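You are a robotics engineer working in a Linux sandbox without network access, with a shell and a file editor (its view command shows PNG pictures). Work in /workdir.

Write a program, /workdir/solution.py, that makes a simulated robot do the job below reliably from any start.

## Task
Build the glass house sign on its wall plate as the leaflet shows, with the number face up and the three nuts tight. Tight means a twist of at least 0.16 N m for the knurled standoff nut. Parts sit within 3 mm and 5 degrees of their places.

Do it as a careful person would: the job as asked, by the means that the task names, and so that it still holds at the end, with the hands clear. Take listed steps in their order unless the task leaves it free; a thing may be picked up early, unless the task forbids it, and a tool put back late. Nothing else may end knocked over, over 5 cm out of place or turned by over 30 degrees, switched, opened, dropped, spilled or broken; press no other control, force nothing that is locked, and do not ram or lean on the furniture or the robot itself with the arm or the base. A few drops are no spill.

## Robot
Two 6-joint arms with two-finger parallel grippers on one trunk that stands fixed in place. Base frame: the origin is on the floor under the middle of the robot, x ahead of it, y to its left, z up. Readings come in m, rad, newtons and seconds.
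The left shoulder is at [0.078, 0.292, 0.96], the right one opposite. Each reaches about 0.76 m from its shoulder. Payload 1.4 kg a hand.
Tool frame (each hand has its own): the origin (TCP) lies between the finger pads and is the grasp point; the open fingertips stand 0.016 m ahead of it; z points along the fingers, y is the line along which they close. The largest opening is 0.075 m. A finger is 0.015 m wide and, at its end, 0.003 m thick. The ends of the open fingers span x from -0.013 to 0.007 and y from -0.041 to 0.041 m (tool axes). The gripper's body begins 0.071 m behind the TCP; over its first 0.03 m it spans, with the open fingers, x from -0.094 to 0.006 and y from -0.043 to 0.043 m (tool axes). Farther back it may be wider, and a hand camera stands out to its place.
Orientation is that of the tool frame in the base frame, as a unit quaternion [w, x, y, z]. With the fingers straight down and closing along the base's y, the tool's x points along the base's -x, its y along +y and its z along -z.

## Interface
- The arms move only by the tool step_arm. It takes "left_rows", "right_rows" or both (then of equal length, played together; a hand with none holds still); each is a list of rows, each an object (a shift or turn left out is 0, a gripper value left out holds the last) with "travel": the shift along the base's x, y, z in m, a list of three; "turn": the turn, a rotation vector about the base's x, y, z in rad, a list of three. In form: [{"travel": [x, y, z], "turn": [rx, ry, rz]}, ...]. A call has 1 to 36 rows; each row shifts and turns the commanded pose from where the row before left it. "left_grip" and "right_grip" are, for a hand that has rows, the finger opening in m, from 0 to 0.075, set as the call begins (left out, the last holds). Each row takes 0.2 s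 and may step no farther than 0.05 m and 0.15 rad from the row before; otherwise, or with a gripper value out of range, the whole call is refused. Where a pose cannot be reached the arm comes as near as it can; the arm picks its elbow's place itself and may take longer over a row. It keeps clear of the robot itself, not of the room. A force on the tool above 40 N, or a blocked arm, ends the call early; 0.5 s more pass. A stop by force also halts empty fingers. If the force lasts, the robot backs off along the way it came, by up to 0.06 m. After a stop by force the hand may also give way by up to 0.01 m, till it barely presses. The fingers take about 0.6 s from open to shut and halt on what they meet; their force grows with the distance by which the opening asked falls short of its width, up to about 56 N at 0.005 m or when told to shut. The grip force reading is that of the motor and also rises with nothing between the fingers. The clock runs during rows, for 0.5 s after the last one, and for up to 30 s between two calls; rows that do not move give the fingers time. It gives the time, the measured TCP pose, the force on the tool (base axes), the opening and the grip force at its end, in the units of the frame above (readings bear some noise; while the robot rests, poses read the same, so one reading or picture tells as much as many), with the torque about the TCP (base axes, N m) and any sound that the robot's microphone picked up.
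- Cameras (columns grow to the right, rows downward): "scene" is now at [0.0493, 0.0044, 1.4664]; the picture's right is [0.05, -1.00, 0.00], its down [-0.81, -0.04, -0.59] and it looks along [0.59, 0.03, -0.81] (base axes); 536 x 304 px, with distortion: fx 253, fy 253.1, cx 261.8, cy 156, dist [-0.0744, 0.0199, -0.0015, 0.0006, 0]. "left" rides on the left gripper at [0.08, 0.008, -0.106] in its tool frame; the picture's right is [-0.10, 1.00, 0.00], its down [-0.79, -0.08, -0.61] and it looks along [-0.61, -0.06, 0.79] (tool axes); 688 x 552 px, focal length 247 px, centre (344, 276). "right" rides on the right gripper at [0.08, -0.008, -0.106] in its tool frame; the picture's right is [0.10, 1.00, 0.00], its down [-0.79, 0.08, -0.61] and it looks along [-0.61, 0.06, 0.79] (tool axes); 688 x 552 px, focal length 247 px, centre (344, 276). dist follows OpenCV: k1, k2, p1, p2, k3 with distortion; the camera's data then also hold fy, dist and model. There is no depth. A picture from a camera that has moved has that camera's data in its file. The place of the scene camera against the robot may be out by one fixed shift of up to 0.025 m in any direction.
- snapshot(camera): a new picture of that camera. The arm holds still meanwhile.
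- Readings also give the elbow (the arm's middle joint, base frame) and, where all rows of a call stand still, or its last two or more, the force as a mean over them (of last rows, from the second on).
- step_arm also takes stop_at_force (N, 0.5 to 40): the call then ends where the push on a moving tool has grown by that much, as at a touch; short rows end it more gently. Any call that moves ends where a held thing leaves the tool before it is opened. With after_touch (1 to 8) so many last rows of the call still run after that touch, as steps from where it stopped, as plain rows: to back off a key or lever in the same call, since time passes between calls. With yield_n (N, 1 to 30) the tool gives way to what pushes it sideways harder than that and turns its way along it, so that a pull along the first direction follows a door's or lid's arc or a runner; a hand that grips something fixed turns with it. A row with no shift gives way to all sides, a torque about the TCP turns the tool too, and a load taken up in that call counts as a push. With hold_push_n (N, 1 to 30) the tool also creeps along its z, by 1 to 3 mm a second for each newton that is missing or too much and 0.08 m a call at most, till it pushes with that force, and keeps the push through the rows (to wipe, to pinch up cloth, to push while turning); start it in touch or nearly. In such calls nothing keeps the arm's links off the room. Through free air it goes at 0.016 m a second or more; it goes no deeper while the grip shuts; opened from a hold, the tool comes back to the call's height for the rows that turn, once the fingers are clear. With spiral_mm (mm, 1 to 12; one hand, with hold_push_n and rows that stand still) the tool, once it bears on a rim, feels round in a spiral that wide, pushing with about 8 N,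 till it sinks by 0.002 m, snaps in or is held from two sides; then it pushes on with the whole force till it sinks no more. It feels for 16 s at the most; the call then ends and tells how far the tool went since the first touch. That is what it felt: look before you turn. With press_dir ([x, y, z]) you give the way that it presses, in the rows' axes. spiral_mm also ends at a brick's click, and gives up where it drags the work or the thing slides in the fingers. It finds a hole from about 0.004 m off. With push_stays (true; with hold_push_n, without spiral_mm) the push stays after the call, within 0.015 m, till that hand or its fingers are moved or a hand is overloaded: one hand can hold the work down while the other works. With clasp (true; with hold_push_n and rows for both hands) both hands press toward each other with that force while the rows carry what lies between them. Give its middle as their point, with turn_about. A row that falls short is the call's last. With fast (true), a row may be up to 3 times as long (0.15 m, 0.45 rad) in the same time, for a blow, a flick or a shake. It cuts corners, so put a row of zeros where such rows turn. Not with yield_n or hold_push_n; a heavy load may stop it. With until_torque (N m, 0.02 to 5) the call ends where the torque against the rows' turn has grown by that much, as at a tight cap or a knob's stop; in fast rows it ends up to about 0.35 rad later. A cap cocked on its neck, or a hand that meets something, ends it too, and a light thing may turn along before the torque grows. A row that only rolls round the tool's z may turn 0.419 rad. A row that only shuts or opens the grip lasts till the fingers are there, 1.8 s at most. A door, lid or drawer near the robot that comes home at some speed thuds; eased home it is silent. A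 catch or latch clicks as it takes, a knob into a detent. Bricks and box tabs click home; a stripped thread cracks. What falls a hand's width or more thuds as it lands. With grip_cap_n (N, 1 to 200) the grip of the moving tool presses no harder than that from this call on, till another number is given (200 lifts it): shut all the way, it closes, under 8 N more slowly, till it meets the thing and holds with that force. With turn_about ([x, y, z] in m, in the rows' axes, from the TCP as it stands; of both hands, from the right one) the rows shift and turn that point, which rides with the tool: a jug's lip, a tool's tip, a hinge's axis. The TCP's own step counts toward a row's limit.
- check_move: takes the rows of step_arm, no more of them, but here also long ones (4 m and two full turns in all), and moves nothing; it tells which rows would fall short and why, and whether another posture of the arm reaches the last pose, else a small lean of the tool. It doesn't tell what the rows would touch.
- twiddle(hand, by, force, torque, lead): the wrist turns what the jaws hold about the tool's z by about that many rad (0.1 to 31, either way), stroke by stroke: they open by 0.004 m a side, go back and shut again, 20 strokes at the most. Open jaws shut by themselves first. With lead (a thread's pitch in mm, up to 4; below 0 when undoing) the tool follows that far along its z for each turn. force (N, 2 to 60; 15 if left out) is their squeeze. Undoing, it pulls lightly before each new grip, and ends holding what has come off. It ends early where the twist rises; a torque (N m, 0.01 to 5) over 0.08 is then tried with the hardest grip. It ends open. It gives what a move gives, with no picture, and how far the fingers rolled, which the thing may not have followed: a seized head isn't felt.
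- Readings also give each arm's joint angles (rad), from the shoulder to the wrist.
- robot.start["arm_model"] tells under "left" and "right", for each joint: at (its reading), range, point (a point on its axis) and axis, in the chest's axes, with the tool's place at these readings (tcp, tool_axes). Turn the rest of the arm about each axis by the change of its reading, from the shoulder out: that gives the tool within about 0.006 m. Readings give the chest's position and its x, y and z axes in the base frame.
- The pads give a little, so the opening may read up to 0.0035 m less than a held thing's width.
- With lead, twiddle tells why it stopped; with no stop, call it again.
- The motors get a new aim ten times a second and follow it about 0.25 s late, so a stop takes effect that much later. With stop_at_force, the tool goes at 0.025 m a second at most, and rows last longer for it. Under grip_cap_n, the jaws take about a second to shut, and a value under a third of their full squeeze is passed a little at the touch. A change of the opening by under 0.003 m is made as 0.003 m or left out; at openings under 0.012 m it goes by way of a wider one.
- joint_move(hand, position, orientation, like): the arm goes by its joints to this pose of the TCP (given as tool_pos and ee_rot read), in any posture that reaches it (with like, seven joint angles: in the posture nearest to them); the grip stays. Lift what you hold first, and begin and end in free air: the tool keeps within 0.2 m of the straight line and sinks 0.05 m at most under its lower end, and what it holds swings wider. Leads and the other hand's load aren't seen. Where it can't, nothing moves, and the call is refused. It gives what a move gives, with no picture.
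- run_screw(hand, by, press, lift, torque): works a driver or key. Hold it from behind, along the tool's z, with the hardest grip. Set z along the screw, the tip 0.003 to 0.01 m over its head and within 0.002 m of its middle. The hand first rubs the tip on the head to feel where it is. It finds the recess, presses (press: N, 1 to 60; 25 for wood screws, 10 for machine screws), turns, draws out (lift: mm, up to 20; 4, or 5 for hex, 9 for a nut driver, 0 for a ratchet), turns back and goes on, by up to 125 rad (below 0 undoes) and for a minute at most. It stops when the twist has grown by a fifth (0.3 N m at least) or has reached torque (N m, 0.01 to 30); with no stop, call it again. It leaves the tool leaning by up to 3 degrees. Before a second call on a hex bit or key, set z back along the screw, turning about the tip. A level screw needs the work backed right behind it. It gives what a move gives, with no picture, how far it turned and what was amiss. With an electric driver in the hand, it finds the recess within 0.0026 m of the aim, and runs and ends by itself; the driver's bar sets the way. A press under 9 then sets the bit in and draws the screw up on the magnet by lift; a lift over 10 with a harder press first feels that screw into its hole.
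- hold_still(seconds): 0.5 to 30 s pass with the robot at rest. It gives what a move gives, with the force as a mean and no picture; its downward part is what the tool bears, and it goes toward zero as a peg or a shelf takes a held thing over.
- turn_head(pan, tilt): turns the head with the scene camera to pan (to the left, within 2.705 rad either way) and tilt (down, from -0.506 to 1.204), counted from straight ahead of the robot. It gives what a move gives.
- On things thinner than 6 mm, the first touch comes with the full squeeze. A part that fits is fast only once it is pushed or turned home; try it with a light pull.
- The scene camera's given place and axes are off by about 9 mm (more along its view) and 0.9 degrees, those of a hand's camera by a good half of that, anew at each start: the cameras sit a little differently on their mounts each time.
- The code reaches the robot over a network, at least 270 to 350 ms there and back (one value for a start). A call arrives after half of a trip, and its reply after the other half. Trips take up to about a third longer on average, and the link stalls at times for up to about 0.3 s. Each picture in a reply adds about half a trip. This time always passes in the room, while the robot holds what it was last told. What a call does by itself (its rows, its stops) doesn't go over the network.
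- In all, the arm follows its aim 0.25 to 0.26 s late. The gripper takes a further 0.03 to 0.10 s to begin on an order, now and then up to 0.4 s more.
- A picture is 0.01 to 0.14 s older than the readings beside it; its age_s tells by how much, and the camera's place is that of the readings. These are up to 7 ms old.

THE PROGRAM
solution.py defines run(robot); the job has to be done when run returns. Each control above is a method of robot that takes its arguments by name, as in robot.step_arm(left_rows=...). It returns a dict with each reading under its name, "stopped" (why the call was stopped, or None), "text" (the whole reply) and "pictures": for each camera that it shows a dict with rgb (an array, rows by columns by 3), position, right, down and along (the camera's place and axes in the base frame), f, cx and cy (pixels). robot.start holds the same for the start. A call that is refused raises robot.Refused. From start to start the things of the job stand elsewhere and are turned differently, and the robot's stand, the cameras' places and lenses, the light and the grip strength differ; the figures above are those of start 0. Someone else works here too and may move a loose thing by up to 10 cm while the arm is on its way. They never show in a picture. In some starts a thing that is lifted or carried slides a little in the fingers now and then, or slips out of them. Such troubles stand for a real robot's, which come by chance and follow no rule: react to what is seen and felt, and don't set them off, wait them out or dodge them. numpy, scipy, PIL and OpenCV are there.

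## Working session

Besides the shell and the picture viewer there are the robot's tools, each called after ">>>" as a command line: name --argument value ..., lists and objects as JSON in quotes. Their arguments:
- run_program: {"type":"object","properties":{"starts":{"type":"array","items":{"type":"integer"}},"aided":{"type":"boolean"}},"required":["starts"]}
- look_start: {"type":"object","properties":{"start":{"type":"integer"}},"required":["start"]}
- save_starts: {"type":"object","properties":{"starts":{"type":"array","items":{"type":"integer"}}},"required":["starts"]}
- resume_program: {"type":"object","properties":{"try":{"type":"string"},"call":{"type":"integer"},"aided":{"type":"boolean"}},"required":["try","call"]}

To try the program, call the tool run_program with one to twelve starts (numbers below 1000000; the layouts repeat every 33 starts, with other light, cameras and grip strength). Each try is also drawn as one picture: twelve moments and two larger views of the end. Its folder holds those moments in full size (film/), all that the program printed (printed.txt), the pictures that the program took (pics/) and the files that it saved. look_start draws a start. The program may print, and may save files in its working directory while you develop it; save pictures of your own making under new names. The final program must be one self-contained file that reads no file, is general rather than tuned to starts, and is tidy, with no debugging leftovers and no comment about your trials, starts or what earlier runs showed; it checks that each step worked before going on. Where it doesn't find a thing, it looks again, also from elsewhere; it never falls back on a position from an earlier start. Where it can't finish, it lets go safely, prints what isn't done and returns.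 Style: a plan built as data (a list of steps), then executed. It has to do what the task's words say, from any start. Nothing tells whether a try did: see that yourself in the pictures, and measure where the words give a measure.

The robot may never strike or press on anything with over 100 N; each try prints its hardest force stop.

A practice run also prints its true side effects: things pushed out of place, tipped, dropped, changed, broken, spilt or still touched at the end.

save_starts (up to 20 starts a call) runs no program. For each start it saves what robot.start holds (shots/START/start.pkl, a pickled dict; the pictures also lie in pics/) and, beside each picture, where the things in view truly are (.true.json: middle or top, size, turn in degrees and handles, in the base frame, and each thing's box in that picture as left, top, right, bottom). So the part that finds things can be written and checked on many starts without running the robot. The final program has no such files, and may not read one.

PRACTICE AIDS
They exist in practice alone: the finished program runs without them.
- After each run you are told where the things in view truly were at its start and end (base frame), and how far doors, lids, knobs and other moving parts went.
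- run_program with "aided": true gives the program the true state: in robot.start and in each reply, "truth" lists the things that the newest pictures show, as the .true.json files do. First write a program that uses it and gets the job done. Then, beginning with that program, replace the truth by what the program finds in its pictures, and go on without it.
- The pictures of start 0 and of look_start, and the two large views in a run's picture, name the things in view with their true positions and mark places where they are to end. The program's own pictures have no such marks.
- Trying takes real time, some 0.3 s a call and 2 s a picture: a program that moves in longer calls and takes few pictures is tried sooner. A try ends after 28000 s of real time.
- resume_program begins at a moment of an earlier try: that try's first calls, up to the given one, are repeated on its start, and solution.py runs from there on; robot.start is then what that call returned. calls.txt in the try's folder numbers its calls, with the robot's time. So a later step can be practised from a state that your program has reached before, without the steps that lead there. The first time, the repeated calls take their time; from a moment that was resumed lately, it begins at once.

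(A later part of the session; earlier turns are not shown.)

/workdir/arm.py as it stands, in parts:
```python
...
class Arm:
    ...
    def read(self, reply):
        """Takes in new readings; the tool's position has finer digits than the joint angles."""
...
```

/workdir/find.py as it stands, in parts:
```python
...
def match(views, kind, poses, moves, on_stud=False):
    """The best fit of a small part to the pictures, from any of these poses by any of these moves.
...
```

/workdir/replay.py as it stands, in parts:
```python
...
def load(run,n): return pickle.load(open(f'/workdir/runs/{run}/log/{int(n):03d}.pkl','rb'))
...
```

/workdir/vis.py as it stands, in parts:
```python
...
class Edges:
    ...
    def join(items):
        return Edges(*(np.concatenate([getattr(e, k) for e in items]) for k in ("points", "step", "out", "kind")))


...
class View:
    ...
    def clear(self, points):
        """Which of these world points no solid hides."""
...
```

```bash
cd /workdir && ls runs | grep 024; for s in 19 22; do echo "== $s"; grep -E "^stroke|^strokes|TROUBLE|## 1[5-9]|!!" runs/024_start$s/dev.txt | cut -c1-150 | awk 'NR>0' | tail -42; done
```

```text
024_start11
024_start12
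024_start14
024_start16
024_start19
024_start20
024_start22
024_start23
024_start27
024_start5
024_start59
024_start9
== 19
TROUBLE green disc the green is not where it should be 165.2
## 15 nut tight on stud 1
strokes right 45 78 -12 0.11
stroke 8 nut -87 twist 0.07 est 120.7 [-3.1 -4.4 -0.4] 6.5 true [ 50   0 128] y-91 t0 true [13  0 87] y-90 t0 632.6
stroke 8 nut -90 twist 0.06 est 120.5 [-2.5 -3.8  0.3] 6.9 true [ 50   0 128] y179 t0 true [13  0 87] y-90 t0 644.3
stroke 48 nut -89 twist 0.08 est 120.3 [-1.4 -2.9  0.3] 44.9 true [ 50   0 128] y90 t0 true [13  0 87] y-90 t0 653.6
stroke 48 nut -91 twist 0.09 est 120.0 [-1.6 -3.4  0. ] 44.0 true [ 50   0 127] y-1 t0 true [13  0 87] y-90 t0 663.7
stroke 48 nut -89 twist 0.07 est 119.8 [-2.5 -4.   0.3] 44.4 true [ 50   0 127] y-90 t0 true [13  0 87] y-90 t0 673.1
stroke 48 nut -91 twist 0.12 est 119.5 [-3.5 -3.5 -0.2] 43.9 true [ 50   0 127] y179 t0 true [13  0 87] y-90 t0 682.6
stroke 48 nut -90 twist 0.07 est 119.3 [-1.9 -1.8 -0.1] 45.4 true [ 50   0 127] y89 t0 true [13  0 87] y-90 t0 692.5
stroke 48 nut -91 twist 0.07 est 118.9 [-1.4 -2.2  0.2] 43.6 true [ 51   0 126] y-2 t0 true [13  0 87] y-90 t0 703.1
stroke 48 nut -89 twist 0.05 est 118.7 [0.2 0.4 0. ] 44.7 true [ 51   0 126] y-91 t0 true [13  0 87] y-90 t0 713.0
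stroke 48 nut -91 twist 0.11 est 118.4 [-1.9 -3.  -0.1] 44.3 true [ 51   0 126] y178 t0 true [13  0 87] y-90 t0 722.2
stroke 48 nut -89 twist 0.06 est 118.2 [-2.8 -2.7  0.1] 45.1 true [ 51   0 126] y89 t0 true [13  0 87] y-90 t0 731.7
stroke 48 nut -91 twist 0.08 est 117.9 [-0.8 -2.2 -0.4] 44.0 true [ 51   0 125] y-2 t0 true [13  0 87] y-90 t0 741.2
stroke 48 nut -88 twist 0.10 est 117.7 [-1.  -2.5 -0.3] 43.6 true [ 51   0 125] y-90 t0 true [13  0 87] y-90 t0 750.8
stroke 48 nut -90 twist 0.09 est 117.6 [-2.  -3.4  0.7] 45.0 true [ 51   0 125] y180 t0 true [13  0 87] y-90 t0 761.5
stroke 48 nut -89 twist 0.08 est 117.3 [-1.4 -2.5  0.1] 44.8 true [ 51   0 125] y91 t0 true [13  0 87] y-90 t0 771.1
stroke 48 nut -91 twist 0.07 est 117.1 [-2.4 -3.7 -0.2] 45.7 true [ 51   0 124] y0 t0 true [13  0 87] y-90 t0 780.4
stroke 48 nut -89 twist 0.04 est 116.8 [-0.6 -1.1  0.2] 43.6 true [ 51   0 124] y-89 t0 true [13  0 87] y-90 t0 790.8
stroke 48 nut -90 twist 0.06 est 116.6 [-2.1 -2.9 -0.1] 44.3 true [ 51   0 124] y-179 t0 true [13  0 87] y-90 t0 800.1
stroke 48 nut -88 twist 0.08 est 116.3 [-2.2 -2.9  0.1] 44.7 true [ 51   0 124] y93 t0 true [13  0 87] y-90 t0 809.5
stroke 48 nut -91 twist 0.00 est 116.2 [-1.4 -2.3  0.1] 43.5 true [ 51   0 123] y2 t0 true [13  0 87] y-90 t0 820.6
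stroke 48 nut -88 twist 0.03 est 115.9 [-2.1 -3.4  1.1] 44.7 true [ 51   0 123] y-86 t0 true [13  0 87] y-90 t0 830.1
stroke 48 nut -91 twist 0.06 est 115.7 [-3.4 -4.4 -0.6] 44.3 true [ 51   0 123] y-177 t0 true [13  0 87] y-90 t0 839.4
stroke 48 nut -89 twist 0.05 est 115.4 [-3.2 -3.8 -0.6] 44.8 true [ 51   0 123] y94 t0 true [14  0 87] y-90 t0 849.5
stroke 48 nut -89 twist 0.22 est 115.2 [-3.  -2.9  0.6] 44.6 true [ 50  -1 122] y5 t0 true [12  0 87] y-91 t0 859.3
stroke 48 nut -18 twist 0.23 est 114.9 [ 1.2 -1.3  0.5] 42.6 true [ 50  -1 122] y-13 t0 true [12  0 87] y-92 t0 869.0
   !! 879.8 ['stopped in row 17 (right hand): the held thing left the tool; the commanded pose is now the measured one']
TROUBLE nut tight on stud 1 the nut has come off its stud 881.2
TROUBLE nut tight on stud 1 no hand can take the nut from where it is 946.1
TROUBLE nut tight on stud 1 no hand can take the nut from where it is 946.1
TROUBLE nut tight on stud 1 no hand can take the nut from where it is 946.1
== 22
TROUBLE green disc the green is not where it should be 170.4
## 15 nut tight on stud 1
strokes right 45 75 -15 0.11
stroke 8 nut -87 twist 0.12 est 120.4 [-1.2 -1.7 -0.8] 6.2 true [ 50   0 128] y-87 t0 true [12  0 87] y-90 t0 743.8
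stroke 8 nut -89 twist 0.12 est 120.1 [-2.3 -2.5  0. ] 10.0 true [ 50   0 128] y-176 t0 true [12  0 87] y-90 t0 754.8
stroke 48 nut -90 twist 0.08 est 119.9 [-3.2 -3.5 -0.6] 44.8 true [ 50   0 128] y94 t0 true [12  0 87] y-90 t0 764.1
stroke 48 nut -90 twist 0.09 est 119.6 [-0.9 -3.   0.3] 45.6 true [ 50   0 127] y4 t0 true [12  0 87] y-90 t0 773.5
stroke 48 nut -90 twist 0.08 est 119.4 [-1.  -4.   0.4] 46.0 true [ 50   0 127] y-86 t0 true [12  0 87] y-90 t0 782.8
stroke 48 nut -90 twist 0.07 est 119.1 [ 0.  -1.2  0.3] 45.6 true [ 50   0 127] y-176 t0 true [13  0 87] y-90 t0 792.2
stroke 48 nut -90 twist 0.04 est 118.9 [1.3 0.  0.1] 46.4 true [ 50   0 127] y94 t0 true [13  0 87] y-90 t0 801.9
stroke 48 nut -90 twist 0.10 est 118.8 [-2.6 -3.7  0.6] 46.0 true [ 50   0 126] y4 t0 true [13  0 87] y-90 t0 812.4
stroke 48 nut -90 twist 0.08 est 118.6 [-1.9 -3.2 -0.7] 45.8 true [ 50   0 126] y-86 t0 true [13  0 87] y-90 t0 821.7
stroke 48 nut -89 twist 0.14 est 118.3 [-0.6 -3.   0.4] 46.3 true [ 50   0 126] y-175 t0 true [13  0 87] y-90 t0 831.2
stroke 48 nut -90 twist 0.06 est 118.1 [-0.6 -2.9 -0.6] 46.2 true [ 50   0 126] y95 t0 true [13  0 87] y-90 t0 840.5
stroke 48 nut -90 twist 0.08 est 117.8 [-2.2 -3.8 -0.2] 45.3 true [ 50   0 125] y5 t0 true [12  0 87] y-90 t0 850.1
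stroke 48 nut -90 twist 0.07 est 117.6 [-0.6 -2.1 -0.8] 45.8 true [ 50   0 125] y-85 t0 true [12  0 87] y-90 t0 859.4
stroke 48 nut -90 twist 0.05 est 117.3 [-1.  -2.2  0.5] 44.7 true [ 50   0 125] y-175 t0 true [13  0 87] y-90 t0 870.1
stroke 48 nut -90 twist 0.09 est 117.1 [-1.4 -2.7  0.8] 45.9 true [ 50   0 125] y95 t0 true [13  0 87] y-90 t0 879.4
stroke 48 nut -90 twist 0.14 est 116.8 [-1.7 -3.1 -0.6] 45.3 true [ 50   0 124] y5 t0 true [12  0 87] y-90 t0 888.5
stroke 48 nut -89 twist 0.16 est 116.6 [-1.5 -3.7  0. ] 44.8 true [ 50   0 124] y-84 t0 true [13  0 87] y-90 t0 897.7
stroke 48 nut -89 twist 0.05 est 116.3 [-2.  -2.9  0.4] 45.8 true [ 50   0 124] y-174 t0 true [13  0 87] y-90 t0 907.1
stroke 48 nut -90 twist 0.11 est 116.1 [-2.4 -4.1 -1. ] 45.4 true [ 50   0 124] y96 t0 true [13  0 87] y-90 t0 916.3
stroke 48 nut -89 twist 0.07 est 116.0 [-0.9 -2.7  0.4] 44.9 true [ 50   0 123] y7 t0 true [13  0 87] y-90 t0 926.9
stroke 48 nut -91 twist 0.08 est 115.7 [-1.6 -2.6  0.9] 44.8 true [ 50   0 123] y-84 t0 true [13  0 87] y-90 t0 936.3
stroke 48 nut -90 twist 0.11 est 115.5 [-2.6 -4.3 -0.6] 45.5 true [ 50   0 123] y-174 t0 true [13  0 87] y-90 t0 945.6
stroke 48 nut -91 twist 0.17 est 115.2 [-2.6 -3.4  0. ] 45.3 true [ 50   0 123] y95 t0 true [13  0 87] y-90 t0 955.0
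stroke 48 nut -83 twist 0.14 est 115.0 [-2.6 -3.7  0.5] 45.4 true [ 50  -1 122] y12 t0 true [12  0 87] y-91 t0 963.9
stroke 48 nut -25 twist 0.34 est 114.8 [-0.9 -3.6 -0.3] 43.0 true [ 50  -1 122] y-13 t0 true [12  0 87] y-92 t0 973.3
stroke 48 nut 0 twist 0.27 est 114.9 [ 0.7 -4.6  0.9] 38.2 true [ 50  -1 122] y-13 t0 true [12  0 87] y-92 t0 984.1
stroke 48 nut 0 twist 0.28 est 114.8 [-2.4 -3.3  0.3] 40.1 true [ 50  -1 122] y-13 t0 true [12  0 87] y-92 t0 993.5
stroke 48 nut 0 twist 0.28 est 114.8 [-1.6 -4.  -0.4] 41.3 true [ 50  -1 122] y-13 t0 true [12  0 87] y-92 t0 1002.8
   !! 1012.3 ['stopped in row 18 (right hand): the held thing left the tool; the commanded pose is now the measured one']
TROUBLE nut tight on stud 1 the nut has come off its stud 1013.6
TROUBLE nut tight on stud 1 no hand can take the nut from where it is 1124.3
TROUBLE nut tight on stud 1 no hand can take the nut from where it is 1124.3
TROUBLE nut tight on stud 1 no hand can take the nut from where it is 1124.3
```

```bash
cd /workdir && python - <<'E'
import re,glob
for s in (59,12,23,16,14,27,11,20,5):
    L=open(f'runs/024_start{s}/dev.txt').read().split('\n')
    print('==',s)
    cur=[]
    def flush():
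        if cur:
            print('   ',' '.join(cur[:2]),'..',len(cur),'..',' '.join(cur[-7:]))
        cur.clear()
    for l in L:
        if l.startswith('strokes'):
            flush(); print(' ',l)
        elif l.startswith('stroke '):
            m=re.match(r'stroke (\d+) nut (-?\d+) twist (-?[\d.]+) est ([\d.]+) \[.*?\] ([\d.]+)',l)
            cur.append(f"[{m[1]} {m[2]} {m[3]} g{float(m[5]):.0f}]")
        elif 'TROUBLE' in l or '!!' in l:
            flush(); print('  ',l[:110])
    flush()
E
```

```text
== 59
  strokes left 45 21 -69 0.11
    [8 -90 0.07 g8] [8 -88 -0.02 g7] .. 26 .. [48 -89 0.04 g52] [48 -89 0.05 g52] [48 -89 0.07 g52] [48 -89 0.06 g52] [48 -86 0.20 g52] [48 -38 0.53 g52] [48 -2 0.40 g52]
  strokes left 45 22 -68 0.11
    [8 -90 0.13 g11] [8 -83 0.00 g10] .. 26 .. [48 -90 0.06 g52] [48 -90 0.07 g52] [48 -90 0.08 g52] [48 -90 0.08 g52] [48 -88 0.15 g52] [48 -23 0.59 g52] [48 -1 0.43 g52]
  strokes right 45 85 -5 0.11
    [8 -91 0.08 g8] [8 -89 0.06 g6] .. 24 .. [48 -90 0.05 g52] [48 -90 0.11 g52] [48 -90 0.06 g52] [48 -90 0.02 g52] [48 -91 0.09 g51] [48 -90 0.03 g52] [48 -77 0.02 g52]
      !! 1448.5 ['stopped in row 19 (right hand): the held thing left the tool; the commanded pose is now the mea
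   TROUBLE nut tight on stud 3 the nut has come off its stud 1449.8
  strokes right 45 85 -5 0.11
    [8 0 0.16 g9] [8 0 0.18 g9] .. 4 .. [8 0 0.16 g9] [8 0 0.18 g9] [48 -1 0.41 g52] [48 -2 0.49 g52]
== 12
      !! 300.8 ['stopped in row 7 (left hand): the held thing left the tool; the commanded pose is now the measur
   TROUBLE short barrel on stud 1 the short has slipped out of the fingers 302.1
   TROUBLE short barrel on stud 2 the short is not where it should be 364.8
   TROUBLE short barrel on stud 3 the short is not where it should be 418.5
  strokes right 55 73 -17 0.11
    [8 -91 0.07 g7] [8 -88 0.12 g7] .. 26 .. [48 -90 0.07 g45] [48 -90 0.10 g44] [48 -90 0.11 g45] [48 -90 0.03 g44] [48 -75 0.15 g40] [48 -30 0.30 g41] [48 0 0.36 g41]
  strokes right 45 80 -10 0.11
    [8 -90 0.10 g10] [8 -88 0.01 g7] .. 25 .. [48 -91 0.14 g45] [48 -89 0.11 g44] [48 -90 0.11 g44] [48 -89 0.06 g44] [48 -90 0.09 g44] [48 -89 0.20 g44] [48 -22 0.29 g45]
      !! 1324.9 ['stopped in row 20 (right hand): the held thing left the tool; the commanded pose is now the mea
   TROUBLE nut tight on stud 2 the nut has come off its stud 1326.2
  strokes right 45 80 -10 0.11
    [8 -1 0.11 g10] [8 0 0.15 g7] .. 5 .. [8 -1 0.11 g10] [8 0 0.15 g7] [48 -10 0.38 g45] [48 0 0.25 g40] [48 -1 0.37 g40]
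  strokes right 45 72 -18 0.11
    [8 -91 0.08 g9] [8 -87 -0.00 g7] .. 27 .. [48 -90 0.06 g45] [48 -89 0.06 g44] [48 -90 0.05 g45] [48 -89 0.17 g43] [48 -19 0.24 g44] [48 -3 0.39 g48] [48 0 0.31 g48]
== 23
  strokes right 55 63 -27 0.11
    [8 -91 0.06 g6] [8 -78 0.05 g6] .. 25 .. [48 -90 0.03 g44] [48 -91 0.07 g43] [48 -89 0.11 g43] [48 -90 0.02 g43] [48 -89 0.31 g44] [48 -91 0.20 g43] [48 -21 0.27 g44]
  strokes right 45 70 -20 0.11
    [8 -90 0.08 g8] [8 -87 0.03 g6] .. 33 .. [48 -1 -0.02 g42] [48 0 0.10 g42] [48 -1 0.17 g43] [48 0 0.07 g42] [48 0 0.09 g43] [48 0 0.12 g43] [200 -6 0.19 g55]
      !! 1199.7 ['stopped in row 18 (right hand): the held thing left the tool; the commanded pose is now the mea
   TROUBLE nut tight on stud 2 the nut has come off its stud 1201.0
  strokes right 45 70 -20 0.11
    [8 0 0.09 g7] [8 0 0.09 g8] .. 12 .. [48 0 0.22 g48] [200 0 0.27 g55] [200 -1 0.28 g56] [200 0 0.23 g56] [200 0 0.30 g55] [200 -1 0.24 g55] [200 0 0.33 g56]
  strokes right 45 61 -29 0.11
    [8 -91 0.08 g9] [8 -86 0.05 g6] .. 27 .. [48 -90 -0.00 g44] [48 -90 0.06 g43] [48 -89 0.03 g44] [48 -90 0.17 g43] [48 -19 0.27 g44] [48 0 0.21 g47] [48 -2 0.40 g48]
== 16
  strokes left 55 6 -54 0.11
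    [8 -59 0.03 g11] [8 -58 0.07 g7] .. 38 .. [48 -60 0.11 g46] [48 -57 0.08 g44] [48 -60 0.10 g42] [48 -59 0.06 g46] [48 -58 0.13 g44] [48 -29 0.36 g43] [48 -3 0.26 g41]
  strokes left 45 22 -68 0.11
    [8 -83 0.08 g6] [8 -90 0.09 g10] .. 28 .. [48 -89 0.10 g47] [48 -90 0.10 g47] [48 -84 0.12 g45] [48 -20 0.27 g42] [48 0 0.39 g43] [48 0 0.23 g42] [48 -1 0.39 g43]
  strokes right 50 74 -16 0.11
    [8 -90 0.08 g10] [8 -90 0.04 g8] .. 26 .. [48 -88 0.05 g46] [48 -90 0.08 g46] [48 -89 0.09 g46] [48 -91 0.04 g46] [48 -88 0.25 g46] [48 -20 0.30 g46] [48 -4 0.41 g51]
== 14
  strokes right 55 51 6 0.11
    [8 -45 0.07 g8] [8 -45 0.09 g8] .. 50 .. [48 -46 0.10 g43] [48 -42 0.08 g43] [48 -44 0.05 g44] [48 -45 0.06 g44] [48 -45 0.16 g43] [48 -32 0.47 g46] [48 0 0.45 g46]
  strokes left 45 16 -74 0.11
    [8 -87 0.11 g7] [8 -89 0.05 g10] .. 26 .. [48 -90 0.17 g44] [48 -91 0.06 g44] [48 -89 0.09 g43] [48 -91 0.10 g44] [48 -80 0.09 g41] [48 -24 0.48 g41] [48 0 0.45 g41]
  strokes right 45 71 -19 0.11
    [8 -86 0.17 g5] [8 -90 0.04 g10] .. 26 .. [48 -90 0.11 g44] [48 -90 0.07 g44] [48 -89 0.04 g44] [48 -91 0.05 g44] [48 -79 0.07 g41] [48 -29 0.30 g40] [48 0 0.30 g39]
      !! 1551.7 ['stopped in row 17 (right hand): the held thing left the tool; the commanded pose is now the mea
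   TROUBLE nut tight on stud 3 the nut has come off its stud 1553.1
      !! 1614.1 ['stopped in row 2 (right hand): the held thing left the tool; the commanded pose is now the meas
   TROUBLE nut tight on stud 3 the nut has slipped out of the fingers 1615.5
  strokes right 45 71 -19 0.11
    [8 0 0.09 g4] [8 0 0.08 g5] .. 5 .. [8 0 0.09 g4] [8 0 0.08 g5] [48 -1 0.31 g39] [48 0 0.25 g39] [48 0 0.29 g38]
== 27
   TROUBLE green disc the green is not where it should be 176.2
  strokes right 45 76 -14 0.11
    [8 -82 0.05 g6] [8 -90 0.03 g10] .. 25 .. [48 -91 0.13 g48] [48 -90 0.06 g48] [48 -90 0.07 g47] [48 -91 0.06 g48] [48 -89 0.07 g47] [48 -89 0.28 g48] [48 -21 0.21 g46]
      !! 913.7 ['stopped in row 18 (right hand): the held thing left the tool; the commanded pose is now the meas
   TROUBLE nut tight on stud 1 the nut has come off its stud 915.1
   TROUBLE nut tight on stud 1 no hand can take the nut from where it is 985.5
   TROUBLE nut tight on stud 1 no hand can take the nut from where it is 985.5
   TROUBLE nut tight on stud 1 no hand can take the nut from where it is 985.5
== 11
  strokes left 55 19 -71 0.11
    [8 -91 0.08 g9] [8 -89 0.06 g9] .. 26 .. [48 -89 0.07 g52] [48 -89 0.00 g52] [48 -90 0.06 g52] [48 -89 0.10 g51] [48 -90 0.16 g52] [48 -28 0.37 g52] [48 0 0.39 g52]
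  strokes left 45 19 -71 0.11
    [8 -88 0.08 g6] [8 -91 0.07 g9] .. 32 .. [48 -1 0.17 g52] [48 0 0.21 g52] [48 0 0.22 g52] [48 -1 0.24 g52] [48 0 0.21 g52] [48 0 0.21 g52] [200 -1 0.27 g52]
      !! 1250.8 ['stopped in row 19 (left hand): the held thing left the tool; the commanded pose is now the meas
   TROUBLE nut tight on stud 2 the nut has come off its stud 1252.2
  strokes left 45 19 -71 0.11
    [8 0 0.13 g10] [8 0 0.04 g10] .. 9 .. [48 0 0.24 g52] [48 -1 0.23 g53] [48 0 0.24 g52] [48 0 0.26 g52] [48 -1 0.21 g52] [200 0 0.29 g52] [200 0 0.30 g52]
  strokes right 45 76 -14 0.11
    [8 -90 0.07 g8] [8 -81 0.20 g9] .. 24 .. [48 -90 0.15 g52] [48 -89 0.09 g52] [48 -90 0.09 g51] [48 -89 0.08 g52] [48 -91 0.03 g52] [48 -89 0.09 g52] [48 -93 0.20 g52]
      !! 1657.1 ['stopped in row 20 (right hand): the held thing left the tool; the commanded pose is now the mea
   TROUBLE nut tight on stud 3 the nut has come off its stud 1658.5
      !! 1736.0 ['stopped in row 6 (left hand): the held thing left the tool; the commanded pose is now the measu
   TROUBLE nut tight on stud 3 the nut has slipped out of the fingers 1737.3
  strokes right 45 76 -14 0.11
    [8 0 0.12 g9] [8 0 0.13 g10] .. 3 .. [8 0 0.12 g9] [8 0 0.13 g10] [48 -3 0.42 g53]
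      !! 1811.2 ['stopped in row 19 (right hand): the held thing left the tool; the commanded pose is now the mea
   TROUBLE nut tight on stud 3 the nut has come off its stud 1812.5
   TROUBLE nut tight on stud 3 no hand can take the nut from where it is 1871.9
== 20
   TROUBLE bush on stud 2 the bush doesn't go over the stud 553.1
  strokes right 55 53 -7 0.11
    [8 -59 0.08 g11] [8 -59 0.08 g7] .. 38 .. [48 -60 0.06 g44] [48 -60 0.10 g44] [48 -59 0.06 g43] [48 -60 0.11 g43] [48 -51 0.07 g40] [48 -27 0.45 g43] [48 -2 0.30 g40]
  strokes left 50 14 -76 0.11
    [8 -86 -0.00 g9] [8 -90 0.03 g11] .. 26 .. [48 -90 0.03 g44] [48 -89 0.08 g43] [48 -92 0.03 g44] [48 -88 0.17 g43] [48 -78 0.10 g42] [48 -16 0.27 g44] [48 -1 0.34 g44]
  strokes right 45 67 -23 0.11
    [8 -92 0.09 g9] [8 -87 0.09 g6] .. 25 .. [48 -90 0.06 g44] [48 -90 0.06 g43] [48 -89 0.09 g44] [48 -89 0.12 g43] [48 -89 0.09 g43] [48 -90 0.25 g44] [48 -21 0.32 g44]
      !! 1647.6 ['stopped in row 20 (right hand): the held thing left the tool; the commanded pose is now the mea
   TROUBLE nut tight on stud 3 the nut has come off its stud 1649.0
      !! 1718.0 ['stopped in row 3 (right hand): the held thing left the tool; the commanded pose is now the meas
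   TROUBLE nut tight on stud 3 the nut has slipped out of the fingers 1719.4
      !! 1800.8 ['stopped in row 2 (right hand): the held thing left the tool; the commanded pose is now the meas
   TROUBLE nut tight on stud 3 the nut has slipped out of the fingers 1802.1
      !! 1882.1 ['stopped in row 1 (right hand): the held thing left the tool; the commanded pose is now the meas
   TROUBLE nut tight on stud 3 the nut has slipped out of the fingers 1883.5
== 5
  strokes right 60 44 19 0.11
    [8 -24 0.05 g9] [8 -27 0.11 g6] .. 88 .. [48 -25 0.07 g48] [48 -25 0.10 g47] [48 -25 0.04 g46] [48 -25 0.17 g47] [48 -18 0.22 g45] [48 -20 0.33 g48] [48 -7 0.47 g46]
  strokes right 65 70 -20 0.11
    [8 -91 0.13 g8] .. 1 .. [8 -91 0.13 g8]
   TROUBLE nut tight on stud 2 the nut is not where it should be 1092.5
  strokes right 65 70 -20 0.11
    [8 -91 0.03 g7] [8 -88 0.10 g8] .. 7 .. [8 -91 0.03 g7] [8 -88 0.10 g8] [48 -90 0.14 g47] [48 -90 0.09 g47] [48 -91 0.17 g47] [48 -89 0.06 g47] [48 -90 0.13 g48]
   TROUBLE nut tight on stud 2 the nut is not where it should be 1231.4
  strokes right 65 70 -20 0.11
    [8 -94 0.10 g7] [8 -86 0.10 g7] .. 7 .. [8 -94 0.10 g7] [8 -86 0.10 g7] [48 -91 0.16 g47] [48 -89 0.12 g48] [48 -91 0.10 g48] [48 -89 0.03 g48] [48 -90 0.07 g47]
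   TROUBLE nut tight on stud 2 the nut is not where it should be 1369.5
  strokes right 65 70 -20 0.11
    [8 -90 0.12 g8] .. 1 .. [8 -90 0.12 g8]
   TROUBLE nut tight on stud 2 the nut is not where it should be 1443.1
```

```bash
cd /workdir && ls runs/024_start19; tail -5 runs/024_start19/calls.txt | cut -c1-300; python - <<'E'
import pickle
d=pickle.load(open('/workdir/runs/024_start19/log/'+sorted(__import__('os').listdir('/workdir/runs/024_start19/log'))[60],'rb'))
print(d['reply']['text'])
for t in d['truth']:
    if 'nut' in t['name']: print(t)
E
```

```text
calls.txt
ck_00.pkl
ck_01.pkl
ck_02.pkl
ck_03.pkl
ck_04.pkl
ck_05.pkl
ck_06.pkl
ck_07.pkl
ck_08.pkl
ck_09.pkl
ck_10.pkl
ck_11.pkl
ck_12.pkl
ck_13.pkl
ck_14.pkl
ck_t1.pkl
ck_t2.pkl
ck_t3.pkl
ck_t4.pkl
ck_t5.pkl
dev.txt
film
film.png
log
pics
printed.txt
solution.py
443 941.5 s step_arm
444 941.8 s snapshot
445 946.1 s step_arm
446 946.4 s snapshot
447 954.2 s step_arm
time: 414.2
left_tool_pos: [0.4647, -0.0483, 0.9186]
left_ee_rot: [0.393, 0.296, 0.863, -0.114]
left_force: [1.0, 0.2, 1.4]
left_wrist_torque: [0.04, 0.08, -0.01]
left_opening: 0.0175
left_gripper_force: 10.5
left_joint angles: [0.737, 0.497, 0.0, 1.639, 0.166, 1.665, 0.035]
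left_elbow: [0.1679, 0.2021, 1.1919]
right_tool_pos: [0.3924, -0.1151, 0.9152]
right_ee_rot: [0.431, -0.328, 0.821, 0.179]
right_force: [-0.1, 0.0, 0.3]
right_wrist_torque: [-0.03, 0.04, -0.01]
right_opening: 0.0749
right_gripper_force: 0.0
right_joint angles: [0.396, -0.075, 0.0, 2.447, -0.168, 1.264, -0.204]
right_elbow: [0.06, -0.3001, 1.2231]
left joints allow a turn about the tool's z of: [2.094, -1.92]
chest position: [-0.0001, -0.0001, 0.96]
chest axes: [[1.0, 0.0, 0.0], [0.0, 1.0, 0.0], [0.0, 0.0, 1.0]]
head pan, tilt: [-0.002, 0.93]
{'name': 'knurled standoff nut', 'centre': [0.37, -0.206, 0.767], 'size': [0.023, 0.022, 0.015], 'yaw': 0.0, 'tilt': 0, 'foot_top_z': [0.76, 0.775]}
{'name': 'knurled standoff nut', 'centre': [0.37, -0.258, 0.767], 'size': [0.023, 0.022, 0.015], 'yaw': 0.0, 'tilt': 0, 'foot_top_z': [0.76, 0.775]}
{'name': 'knurled standoff nut', 'centre': [0.37, -0.31, 0.767], 'size': [0.023, 0.022, 0.015], 'yaw': 0.0, 'tilt': 0, 'foot_top_z': [0.76, 0.775]}
```

```bash
cd /workdir && awk '/## 12 /,0' runs/024_start9/dev.txt | grep -v settle | cut -c1-190 | head -120
```

```text
## 12 bush on stud 2
plan bush 1 left 45 -44 -25 0.115
  stagger (1, 0) 12 22 22
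look#98 hover | bush [-0.0 -0.1 -0.0 ; -0.0 -0.0 -0.0] 1.00 | left [1.0 1.7 -1.3 ; 0.2 -0.0 -0.1] 0.76
look#99 grasp | bush [-0.0 0.0 -0.0 ; -0.0 -0.0 0.0] 0.95 | left [1.7 1.2 -0.6 ; -0.1 0.0 0.1] 0.74
  grasp miss [0.9 0.2 0.3] true [-131 -102   13] y-1 t0 opening 0.0198 14.3
  watch right 85 0.25 0 55
look#100 over | bush [-0.1 0.0 -0.7 ; 0.0 -0.1 -0.0] 0.79/0.74 | left [0.3 0.6 1.3 ; 0.0 -0.1 0.3] 0.73 | right [-1.9 -2.1 1.5 ; -0.0 0.2 0.4] 0.64
look#101 aim | bush [0.1 0.0 -0.0 ; 0.0 -0.2 -0.0] 0.82/0.72 | left [-0.4 -0.6 0.0 ; 0.0 -0.0 -0.1] 0.72 | right [0.5 -0.4 0.1 ; 0.0 -0.0 -0.1] 0.66
  aim [0.1 -1.0 130.9] true [-23  41 131] y18 t1
  down [2.4 -1.1 126.7] 
  down [2.4 -0.8 126.6] 
  down [2.4 -0.7 126.8] 
  down [2.2 -0.9 126.6] 
look#102 aim | bush [-0.1 -0.0 0.2 ; -0.0 0.5 0.0] 0.69/0.71 | left [-0.8 0.5 -0.6 ; 0.1 0.2 0.1] 0.71 | right [-0.0 0.1 -0.1 ; 0.0 -0.0 0.0] 0.67
  aim [-2.1 1.6 130.4] true [-26  44 131] y18 t1
look#103 aim | bush [-0.2 0.0 0.2 ; 0.0 0.4 -0.0] 0.81/0.76 | left [-0.1 -0.3 -0.1 ; -0.1 -0.0 -0.0] 0.71 | right [-0.2 0.1 -0.2 ; -0.0 0.0 0.0] 0.67
  aim [0.6 0.5 131.5] true [-23  43 132] y18 t1
  down [3.4 -1.2 126.4] 
look#104 aim | bush [0.1 0.0 -0.3 ; 0.0 0.5 -0.0] 0.78/0.73 | left [0.4 0.1 0.5 ; -0.1 -0.1 -0.1] 0.74 | right [-0.1 0.2 0.0 ; 0.0 0.0 0.0] 0.66
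  aim [-0.4 0.6 131.4] true [-24  43 132] y17 t1
  down [1.6 -0.4 127.9] 
  down [2.5 -1.0 127.1] 
  down [1.6 -0.3 126.5] 
  down [1.5 -0.4 126.9] 
look#105 aim | bush [0.0 -0.0 -0.1 ; -0.0 0.3 0.0] 0.71/0.69 | left [0.1 -0.4 0.2 ; 0.0 -0.1 -0.1] 0.72 | right [-0.0 0.2 -0.1 ; 0.0 -0.0 0.0] 0.66
  aim [1.6 -0.8 134.2] true [-22  42 135] y17 t1
  down [2.7 -1.6 126.7] 
look#106 aim | bush [0.1 -0.0 -0.1 ; -0.0 0.5 0.0] 0.90/0.73 | left [-0.3 -0.2 0.2 ; -0.0 0.0 -0.1] 0.73 | right [-0.0 0.1 -0.0 ; -0.0 -0.0 0.0] 0.66
  aim [0.6 -0.2 133.0] true [-23  42 134] y17 t1
  down [-1.3 0.6 122.3] 
  moved bush [-3.0 -0.0 -2.0 ; -0.0 8.0 0.0]
look#107 fed | bush [-2.1 0.1 -2.5 ; 0.0 9.9 -0.0] 0.66/0.30 | left [0.3 -0.0 -0.0 ; -0.0 -0.0 0.0] 0.72 | right [-0.0 0.1 -0.1 ; 0.0 -0.0 0.0] 0.66
  fed [-1.4 0.7 125.5] true [-25  43 123] y17 t1
  moved bush [-0.0 0.0 6.0 ; -0.1 12.0 -0.0]
look#108 aim | bush [-0.3 -0.2 7.2 ; -0.3 11.0 2.1] 0.87/0.28 | left [-2.4 0.2 -0.6 ; -0.1 0.5 0.1] 0.78 | right [-0.0 0.1 -0.0 ; -0.0 -0.0 0.0] 0.61
  aim [2.6 -1.0 127.3] true [-26  44 129] y17 t9
look#109 aim | bush [-0.0 -0.0 0.1 ; -0.0 -0.3 0.1] 0.88/0.12 | left [-1.8 0.4 -1.2 ; 0.1 0.3 0.2] 0.81 | right [0.0 0.1 -0.0 ; -0.0 -0.0 -0.0] 0.63
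  aim [-2.2 -1.9 130.9] true [-31  43 132] y17 t16
look#110 aim | bush [-0.0 -0.1 0.0 ; 0.0 -0.2 -0.0] 0.92/0.10 | left [0.0 -0.7 0.9 ; 0.0 -0.1 -0.0] 0.83 | right [-0.1 0.0 -0.1 ; -0.0 0.0 -0.0] 0.64
  aim [0.9 -2.1 135.2] true [-28  43 136] y18 t19
look#111 aim | bush [0.0 -0.0 -0.0 ; 0.0 -0.1 -0.0] 0.92/0.20 | left [-0.2 0.2 -0.3 ; -0.1 0.1 0.0] 0.83 | right [0.0 0.0 0.0 ; 0.0 -0.0 -0.0] 0.64
  aim [-0.9 1.0 130.1] true [-30  46 131] y18 t19
  down [0.7 0.1 125.2] 
  down [1.3 -0.0 125.2] 
  down [1.4 -0.2 125.2] 
  down [1.2 -0.4 125.2] 
look#112 fed | bush [-0.1 -0.0 0.0 ; 0.2 -0.0 -0.1] 0.79/0.27 | left [-0.2 0.3 0.4 ; -0.0 -0.2 -0.0] 0.83 | right [0.0 -0.1 0.0 ; 0.0 0.0 -0.0] 0.65
  fed [0.7 0.1 125.6] true [-27  45 126] y18 t21
look#113 aim | bush [0.0 -0.0 -0.0 ; 0.1 0.1 -0.1] 0.88/0.15 | left [0.2 -0.4 -0.3 ; 0.0 0.1 -0.1] 0.85 | right [0.0 0.0 0.0 ; -0.0 -0.0 0.0] 0.64
  aim [0.4 0.0 132.4] true [-28  45 133] y18 t20
  down [2.2 -0.7 124.6] 
  down [1.6 -0.8 125.4] 
  down [1.5 -0.8 125.5] 
  down [1.3 -0.9 125.4] 
  moved bush [7.0 0.0 -7.0 ; 0.0 -4.0 -0.0]
look#114 fed | bush [5.8 0.5 -5.6 ; -4.1 -6.3 -0.8] 0.80/0.59 | left [-0.2 0.4 -0.2 ; -0.0 -0.0 0.1] 0.83 | right [-0.1 -0.1 0.0 ; 0.0 0.0 0.0] 0.66
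  fed [-5.6 3.2 121.9] true [-27  44 126] y18 t21
  moved bush [-1.0 -0.0 -2.0 ; -0.0 4.0 -0.0]
look#115 aim | bush [0.1 0.4 -3.5 ; 1.4 5.9 -0.2] 0.92/0.48 | left [-0.1 -0.8 0.1 ; 0.0 0.0 -0.0] 0.78 | right [-0.2 0.2 0.2 ; 0.0 -0.0 0.0] 0.65
  aim [-2.8 -0.4 135.0] true [-22  40 137] y17 t15
look#116 aim | bush [0.0 0.0 0.0 ; -0.2 0.0 -0.2] 0.79/0.51 | left [-0.0 0.3 0.3 ; -0.1 0.0 0.1] 0.78 | right [-0.1 0.0 -0.0 ; -0.0 0.0 0.0] 0.66
  aim [-0.5 0.9 131.1] true [-20  41 134] y18 t18
  down [0.2 0.9 124.7] 
  down [1.1 0.9 124.2] 
  down [1.0 0.8 124.1] 
  down [1.3 0.2 123.7] 
look#117 fed | bush [0.2 -0.1 0.4 ; 0.6 0.1 0.7] 0.74/0.37 | left [-0.7 0.3 0.1 ; 0.1 -0.0 -0.0] 0.85 | right [0.1 -0.0 0.1 ; 0.0 -0.0 0.0] 0.66
  fed [0.7 0.5 123.4] true [-19  40 126] y16 t17
look#118 done | bush [-0.1 -0.1 0.1 ; 0.0 0.0 0.0] 0.49/0.56 | left [-0.2 -0.5 -1.3 ; 0.0 0.2 0.1] 0.73 | right [-0.0 0.1 -0.0 ; 0.0 -0.0 0.0] 0.64
  done [-0.1 -0.1 109.9] 0.52 true [-16  38 117] y21 t39 true [12  0 87] y-90 t0 [-0.2 0.1 0.3 ; -0.2 0.0 -0.1]
=== 12: calls 421 sim 731.9 real 3187 cpu 185 move 2371 pic 597/200
## 13 bush on stud 3
plan bush 2 right 45 26 31 0.115
look#119 hover | bush [-0.3 -0.2 -0.0 ; -0.0 -0.0 0.0] 0.95 | right [1.4 0.2 0.1 ; 0.1 -0.4 -0.1] 0.71
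look#120 grasp | bush [0.0 -0.0 -0.0 ; 0.0 -0.0 -0.0] 0.89 | right [2.0 -1.2 0.2 ; -0.0 -0.1 -0.3] 0.71
  grasp miss [0.0 -0.9 -1.2] true [-130 -154   13] y0 t0 opening 0.02 13.5
  watch left 85 0.25 0 55
look#121 over | bush [-0.1 -0.0 1.2 ; 0.0 -0.9 -0.0] 0.72/0.93 | left [-0.4 0.0 -0.2 ; 0.1 0.3 0.1] 0.74 | right [-0.6 0.3 0.4 ; 0.0 -0.2 -0.1] 0.69
look#122 aim | bush [-0.1 0.0 0.1 ; 0.0 -0.4 -0.0] 0.78/0.90 | left [-0.1 0.0 -0.1 ; 0.0 -0.0 0.0] 0.73 | right [0.2 -0.3 -0.1 ; -0.0 -0.0 -0.1] 0.67
  aim [-0.5 1.5 132.6] true [-26 -42 134] y5 t1
  down [-0.1 1.3 124.9] 
  down [0.0 1.1 124.8] 
  down [-0.4 -0.2 117.4] 
look#123 fed | bush [-0.1 0.0 -0.1 ; 0.0 -0.2 -0.0] 0.80/0.77 | left [-0.0 -0.0 -0.1 ; -0.0 0.0 0.0] 0.72 | right [0.3 0.0 0.6 ; 0.1 -0.0 0.0] 0.64
  fed [-0.2 -0.1 118.2] true [-25 -44 119] y4 t0
look#124 done | bush [-0.0 0.2 -0.2 ; -0.0 -0.0 0.0] 0.89/0.67 | left [0.1 0.0 -0.0 ; -0.0 -0.0 0.0] 0.74 | right [0.1 -0.4 -0.6 ; -0.1 -0.0 -0.1] 0.70
  done [-0.0 0.2 109.6] 0.79 true [-25 -43 110] y4 t0 true [12  0 87] y-90 t0 [0.1 0.2 -0.0 ; -0.2 0.1 0.1]
=== 13: calls 442 sim 763.4 real 3299 cpu 189 move 2453 pic 622/210
## 14 bushes down in the glass
look#125 peer | right [0.5 -0.7 1.2 ; 0.1 -0.1 -0.2] 0.82
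look#126 peer | left [-0.5 -0.3 -0.5 ; 0.0 -0.1 -0.1] 0.84
  gauge bush 0 112.5 6 0.34 true [ 50   1 114] y13 t1
  gauge bush 1 109.1 -10 0.23 true [-16  38 117] y21 t39
TROUBLE bushes down in the glass a bush is missing from its stud 773.7
    is bush [ 50   1 114] y 13.0 t 1
    is bush [-16  38 117] y 21.0 t 39
    is bush [-25 -43 110] y 4.0 t 0
=== t2: calls 446 sim 773.7 real 3319 cpu 190 move 2469 pic 626/212
look#127 out | left [1.6 -0.5 0.3 ; -0.1 0.1 -0.0] 0.82 | right [1.0 -0.2 -0.1 ; 0.1 0.0 0.1] 0.74
  guess [-134.0 -201.5 9.3] None 38 0.51 [ 0.7 -0.7  0. ]
look#128 peer | right [3.2 -0.3 0.4 ; 0.1 -0.2 -0.3] 0.82
look#129 peer | left [-0.2 0.2 -2.7 ; 0.5 -0.2 -0.1] 0.84
  confirm long 71 0.46 short 126 0.64 bush 88 0.86 nut 199 0.96 [-132.0 -204.5 5.3] [0. 0. 1.]
  guess [-24.4 -52.8 65.6] None 27 0.69 [-0.7  0.7  0. ]
look#130 peer | left [-0.3 -0.1 -1.1 ; 0.2 0.1 0.2] 0.75
look#131 peer | right [-0.2 -0.2 0.2 ; 0.0 -0.1 0.1] 0.72
  confirm long 42 0.66 short 49 0.64 bush 50 0.69 nut 55 0.67 [-23.4 -55.8 65.6] [-0.5   0.87  0.  ]
  guess [-57.3 -44.0 120.2] None 9 0.44 [0.7 0.7 0. ]
look#132 out | left [-0.5 -0.7 1.3 ; -0.1 -0.0 0.1] 0.89 | right [-0.5 0.4 1.5 ; 0.1 -0.1 0.0] 0.83
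  guess [127.6 448.7 -9.7] None 56 0.46 [0.7 0.7 0. ]
look#133 peer | left [-3.1 -7.8 -8.9 ; -1.5 1.1 -0.0] 0.86
  confirm long -3 0.29 short 14 0.34 bush 39 0.40 nut 48 0.43 [130.6 453.8 -9.7] [-0. -1.  0.]
  guess [-29.2 -52.7 65.6] None 25 0.53 [-0.7 -0.7  0. ]
  guess [-29.2 48.9 65.6] None 25 0.53 [0. 1. 0.]
look#134 peer | left [-0.5 0.0 -0.0 ; -0.0 0.1 0.2] 0.79
look#135 peer | right [-0.5 -0.7 -0.8 ; -0.1 0.1 0.7] 0.73
  confirm long 47 0.62 short 48 0.60 bush 43 0.66 nut 43 0.65 [-29.2 48.9 65.6] [0. 1. 0.]
look#136 out | left [-0.5 -0.6 4.1 ; 0.1 0.1 0.4] 0.87 | right [0.4 -0.5 1.9 ; 0.4 -0.3 -0.4] 0.72
  guess [-30.8 48.8 65.8] None 48 0.52 [ 0.7 -0.7  0. ]
```

```bash
cd /workdir && export OMP_NUM_THREADS=1 && sed -n 1,60p replay.py | head -70; python replay.py 024_start9 4 4 45 p 1 106l 106r 107l 107r 108l 108r 118l 118r
```

```text
from arm import *
from show import sheet
import pickle,glob,sys
from m0 import draw
def load(run,n): return pickle.load(open(f'/workdir/runs/{run}/log/{int(n):03d}.pkl','rb'))
def build(state):
    S,ops=state; B=[]
    for name,p,R,par in S:
        sh=board_shapes() if name=='board' else plate_shapes() if name=='plate' else part_shapes(name,ANY if par is not None and par>0 and name not in POSTS else LIGHT) if name in RADIUS else gripper_shapes(round(ops[name=='right'],3),0.0012) if name!='camera' else []
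        B.append(Body(name,Pose(p,R),None,sh))
    for b,s in zip(B,S): b.parent=None if s[3] is None else B[s[3]]
    return B
def views(e,which='state'):
    B=build(e[which]); V=[]
    for cam,p in e['pics']:
        v=View(Picture(p),B[-2+(cam=='right')],B[:-2]); v.search(2); v.tag=f"{cam[0]} {e['tag']}"; V.append(v)
    return B,V
def label(im,t):
    im=np.ascontiguousarray(im); cv2.putText(im,t,(3,14),0,0.5,(0,0,255),1); return im
if __name__=='__main__':
    # run cols scale half centre(hand letter, p plate or f full) overlay looks
    run,cols,scale,half,who,over=sys.argv[1:7]; ims=[]
    for n in sys.argv[7:]:
        only=n[-1] if n[-1] in 'lr' else None; n=n.rstrip('lr')
        B,V=views(load(run,n))
        for v in V:
            if only and v.tag[0]!=only: continue
            if over=='0': v.edges=v.edges[:1]; v.owner=v.owner[:1]; v.weight=v.weight[:1]; v.found=v.found[:1]; v.normal=v.normal[:1]
            c=None if who=='f' else ((B[1].world()([0,0,0.1]) if who=='p' else B[-4+(who=='r')].world()([0.006,0,0.016])-0.012*Z),int(half))
            ims.append(label(draw(v,int(scale),crop=c),n+' '+v.tag))
    sheet(ims,int(cols))
```

View /workdir/tmp/a.png

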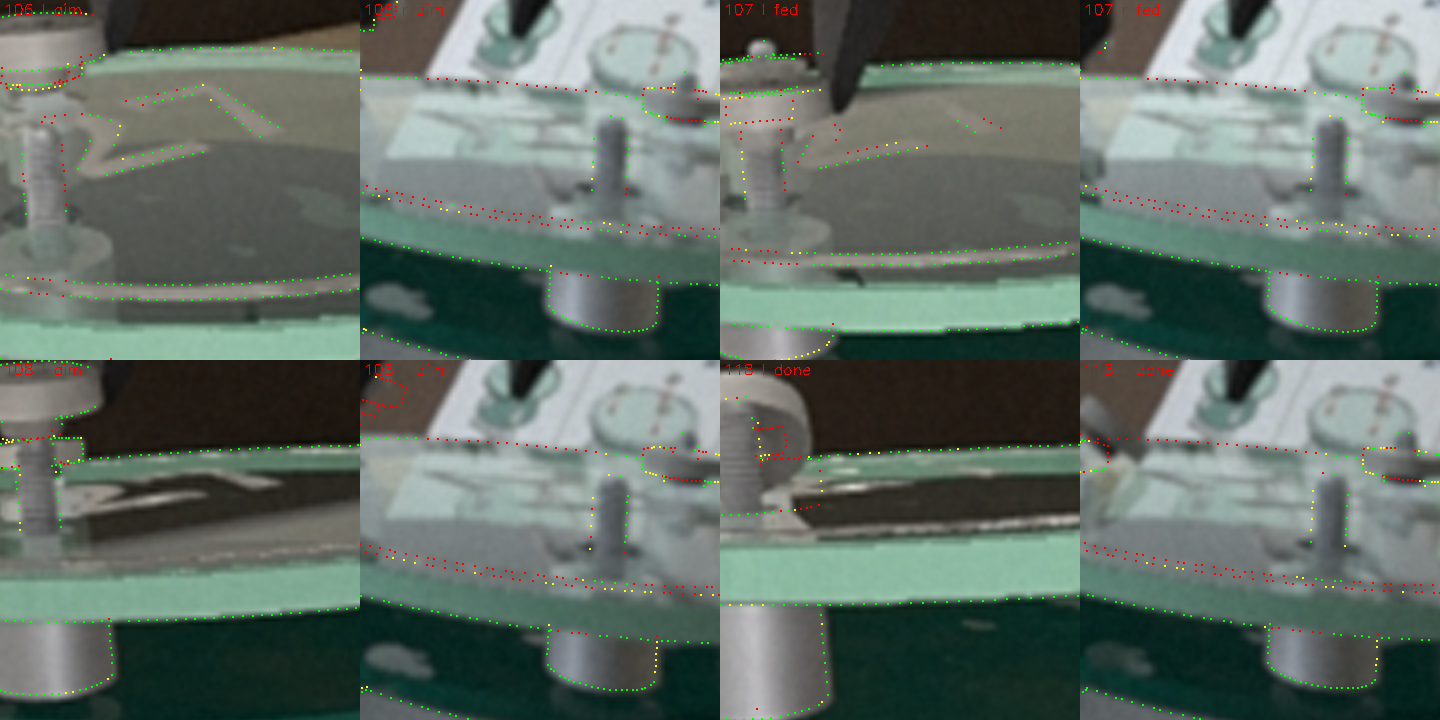

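```bash
cd /workdir && export OMP_NUM_THREADS=1 && python replay.py 024_start9 4 4 45 l 1 106l 106r 107l 107r 108l 108r 117l 117r
```

```text
(no output)
```

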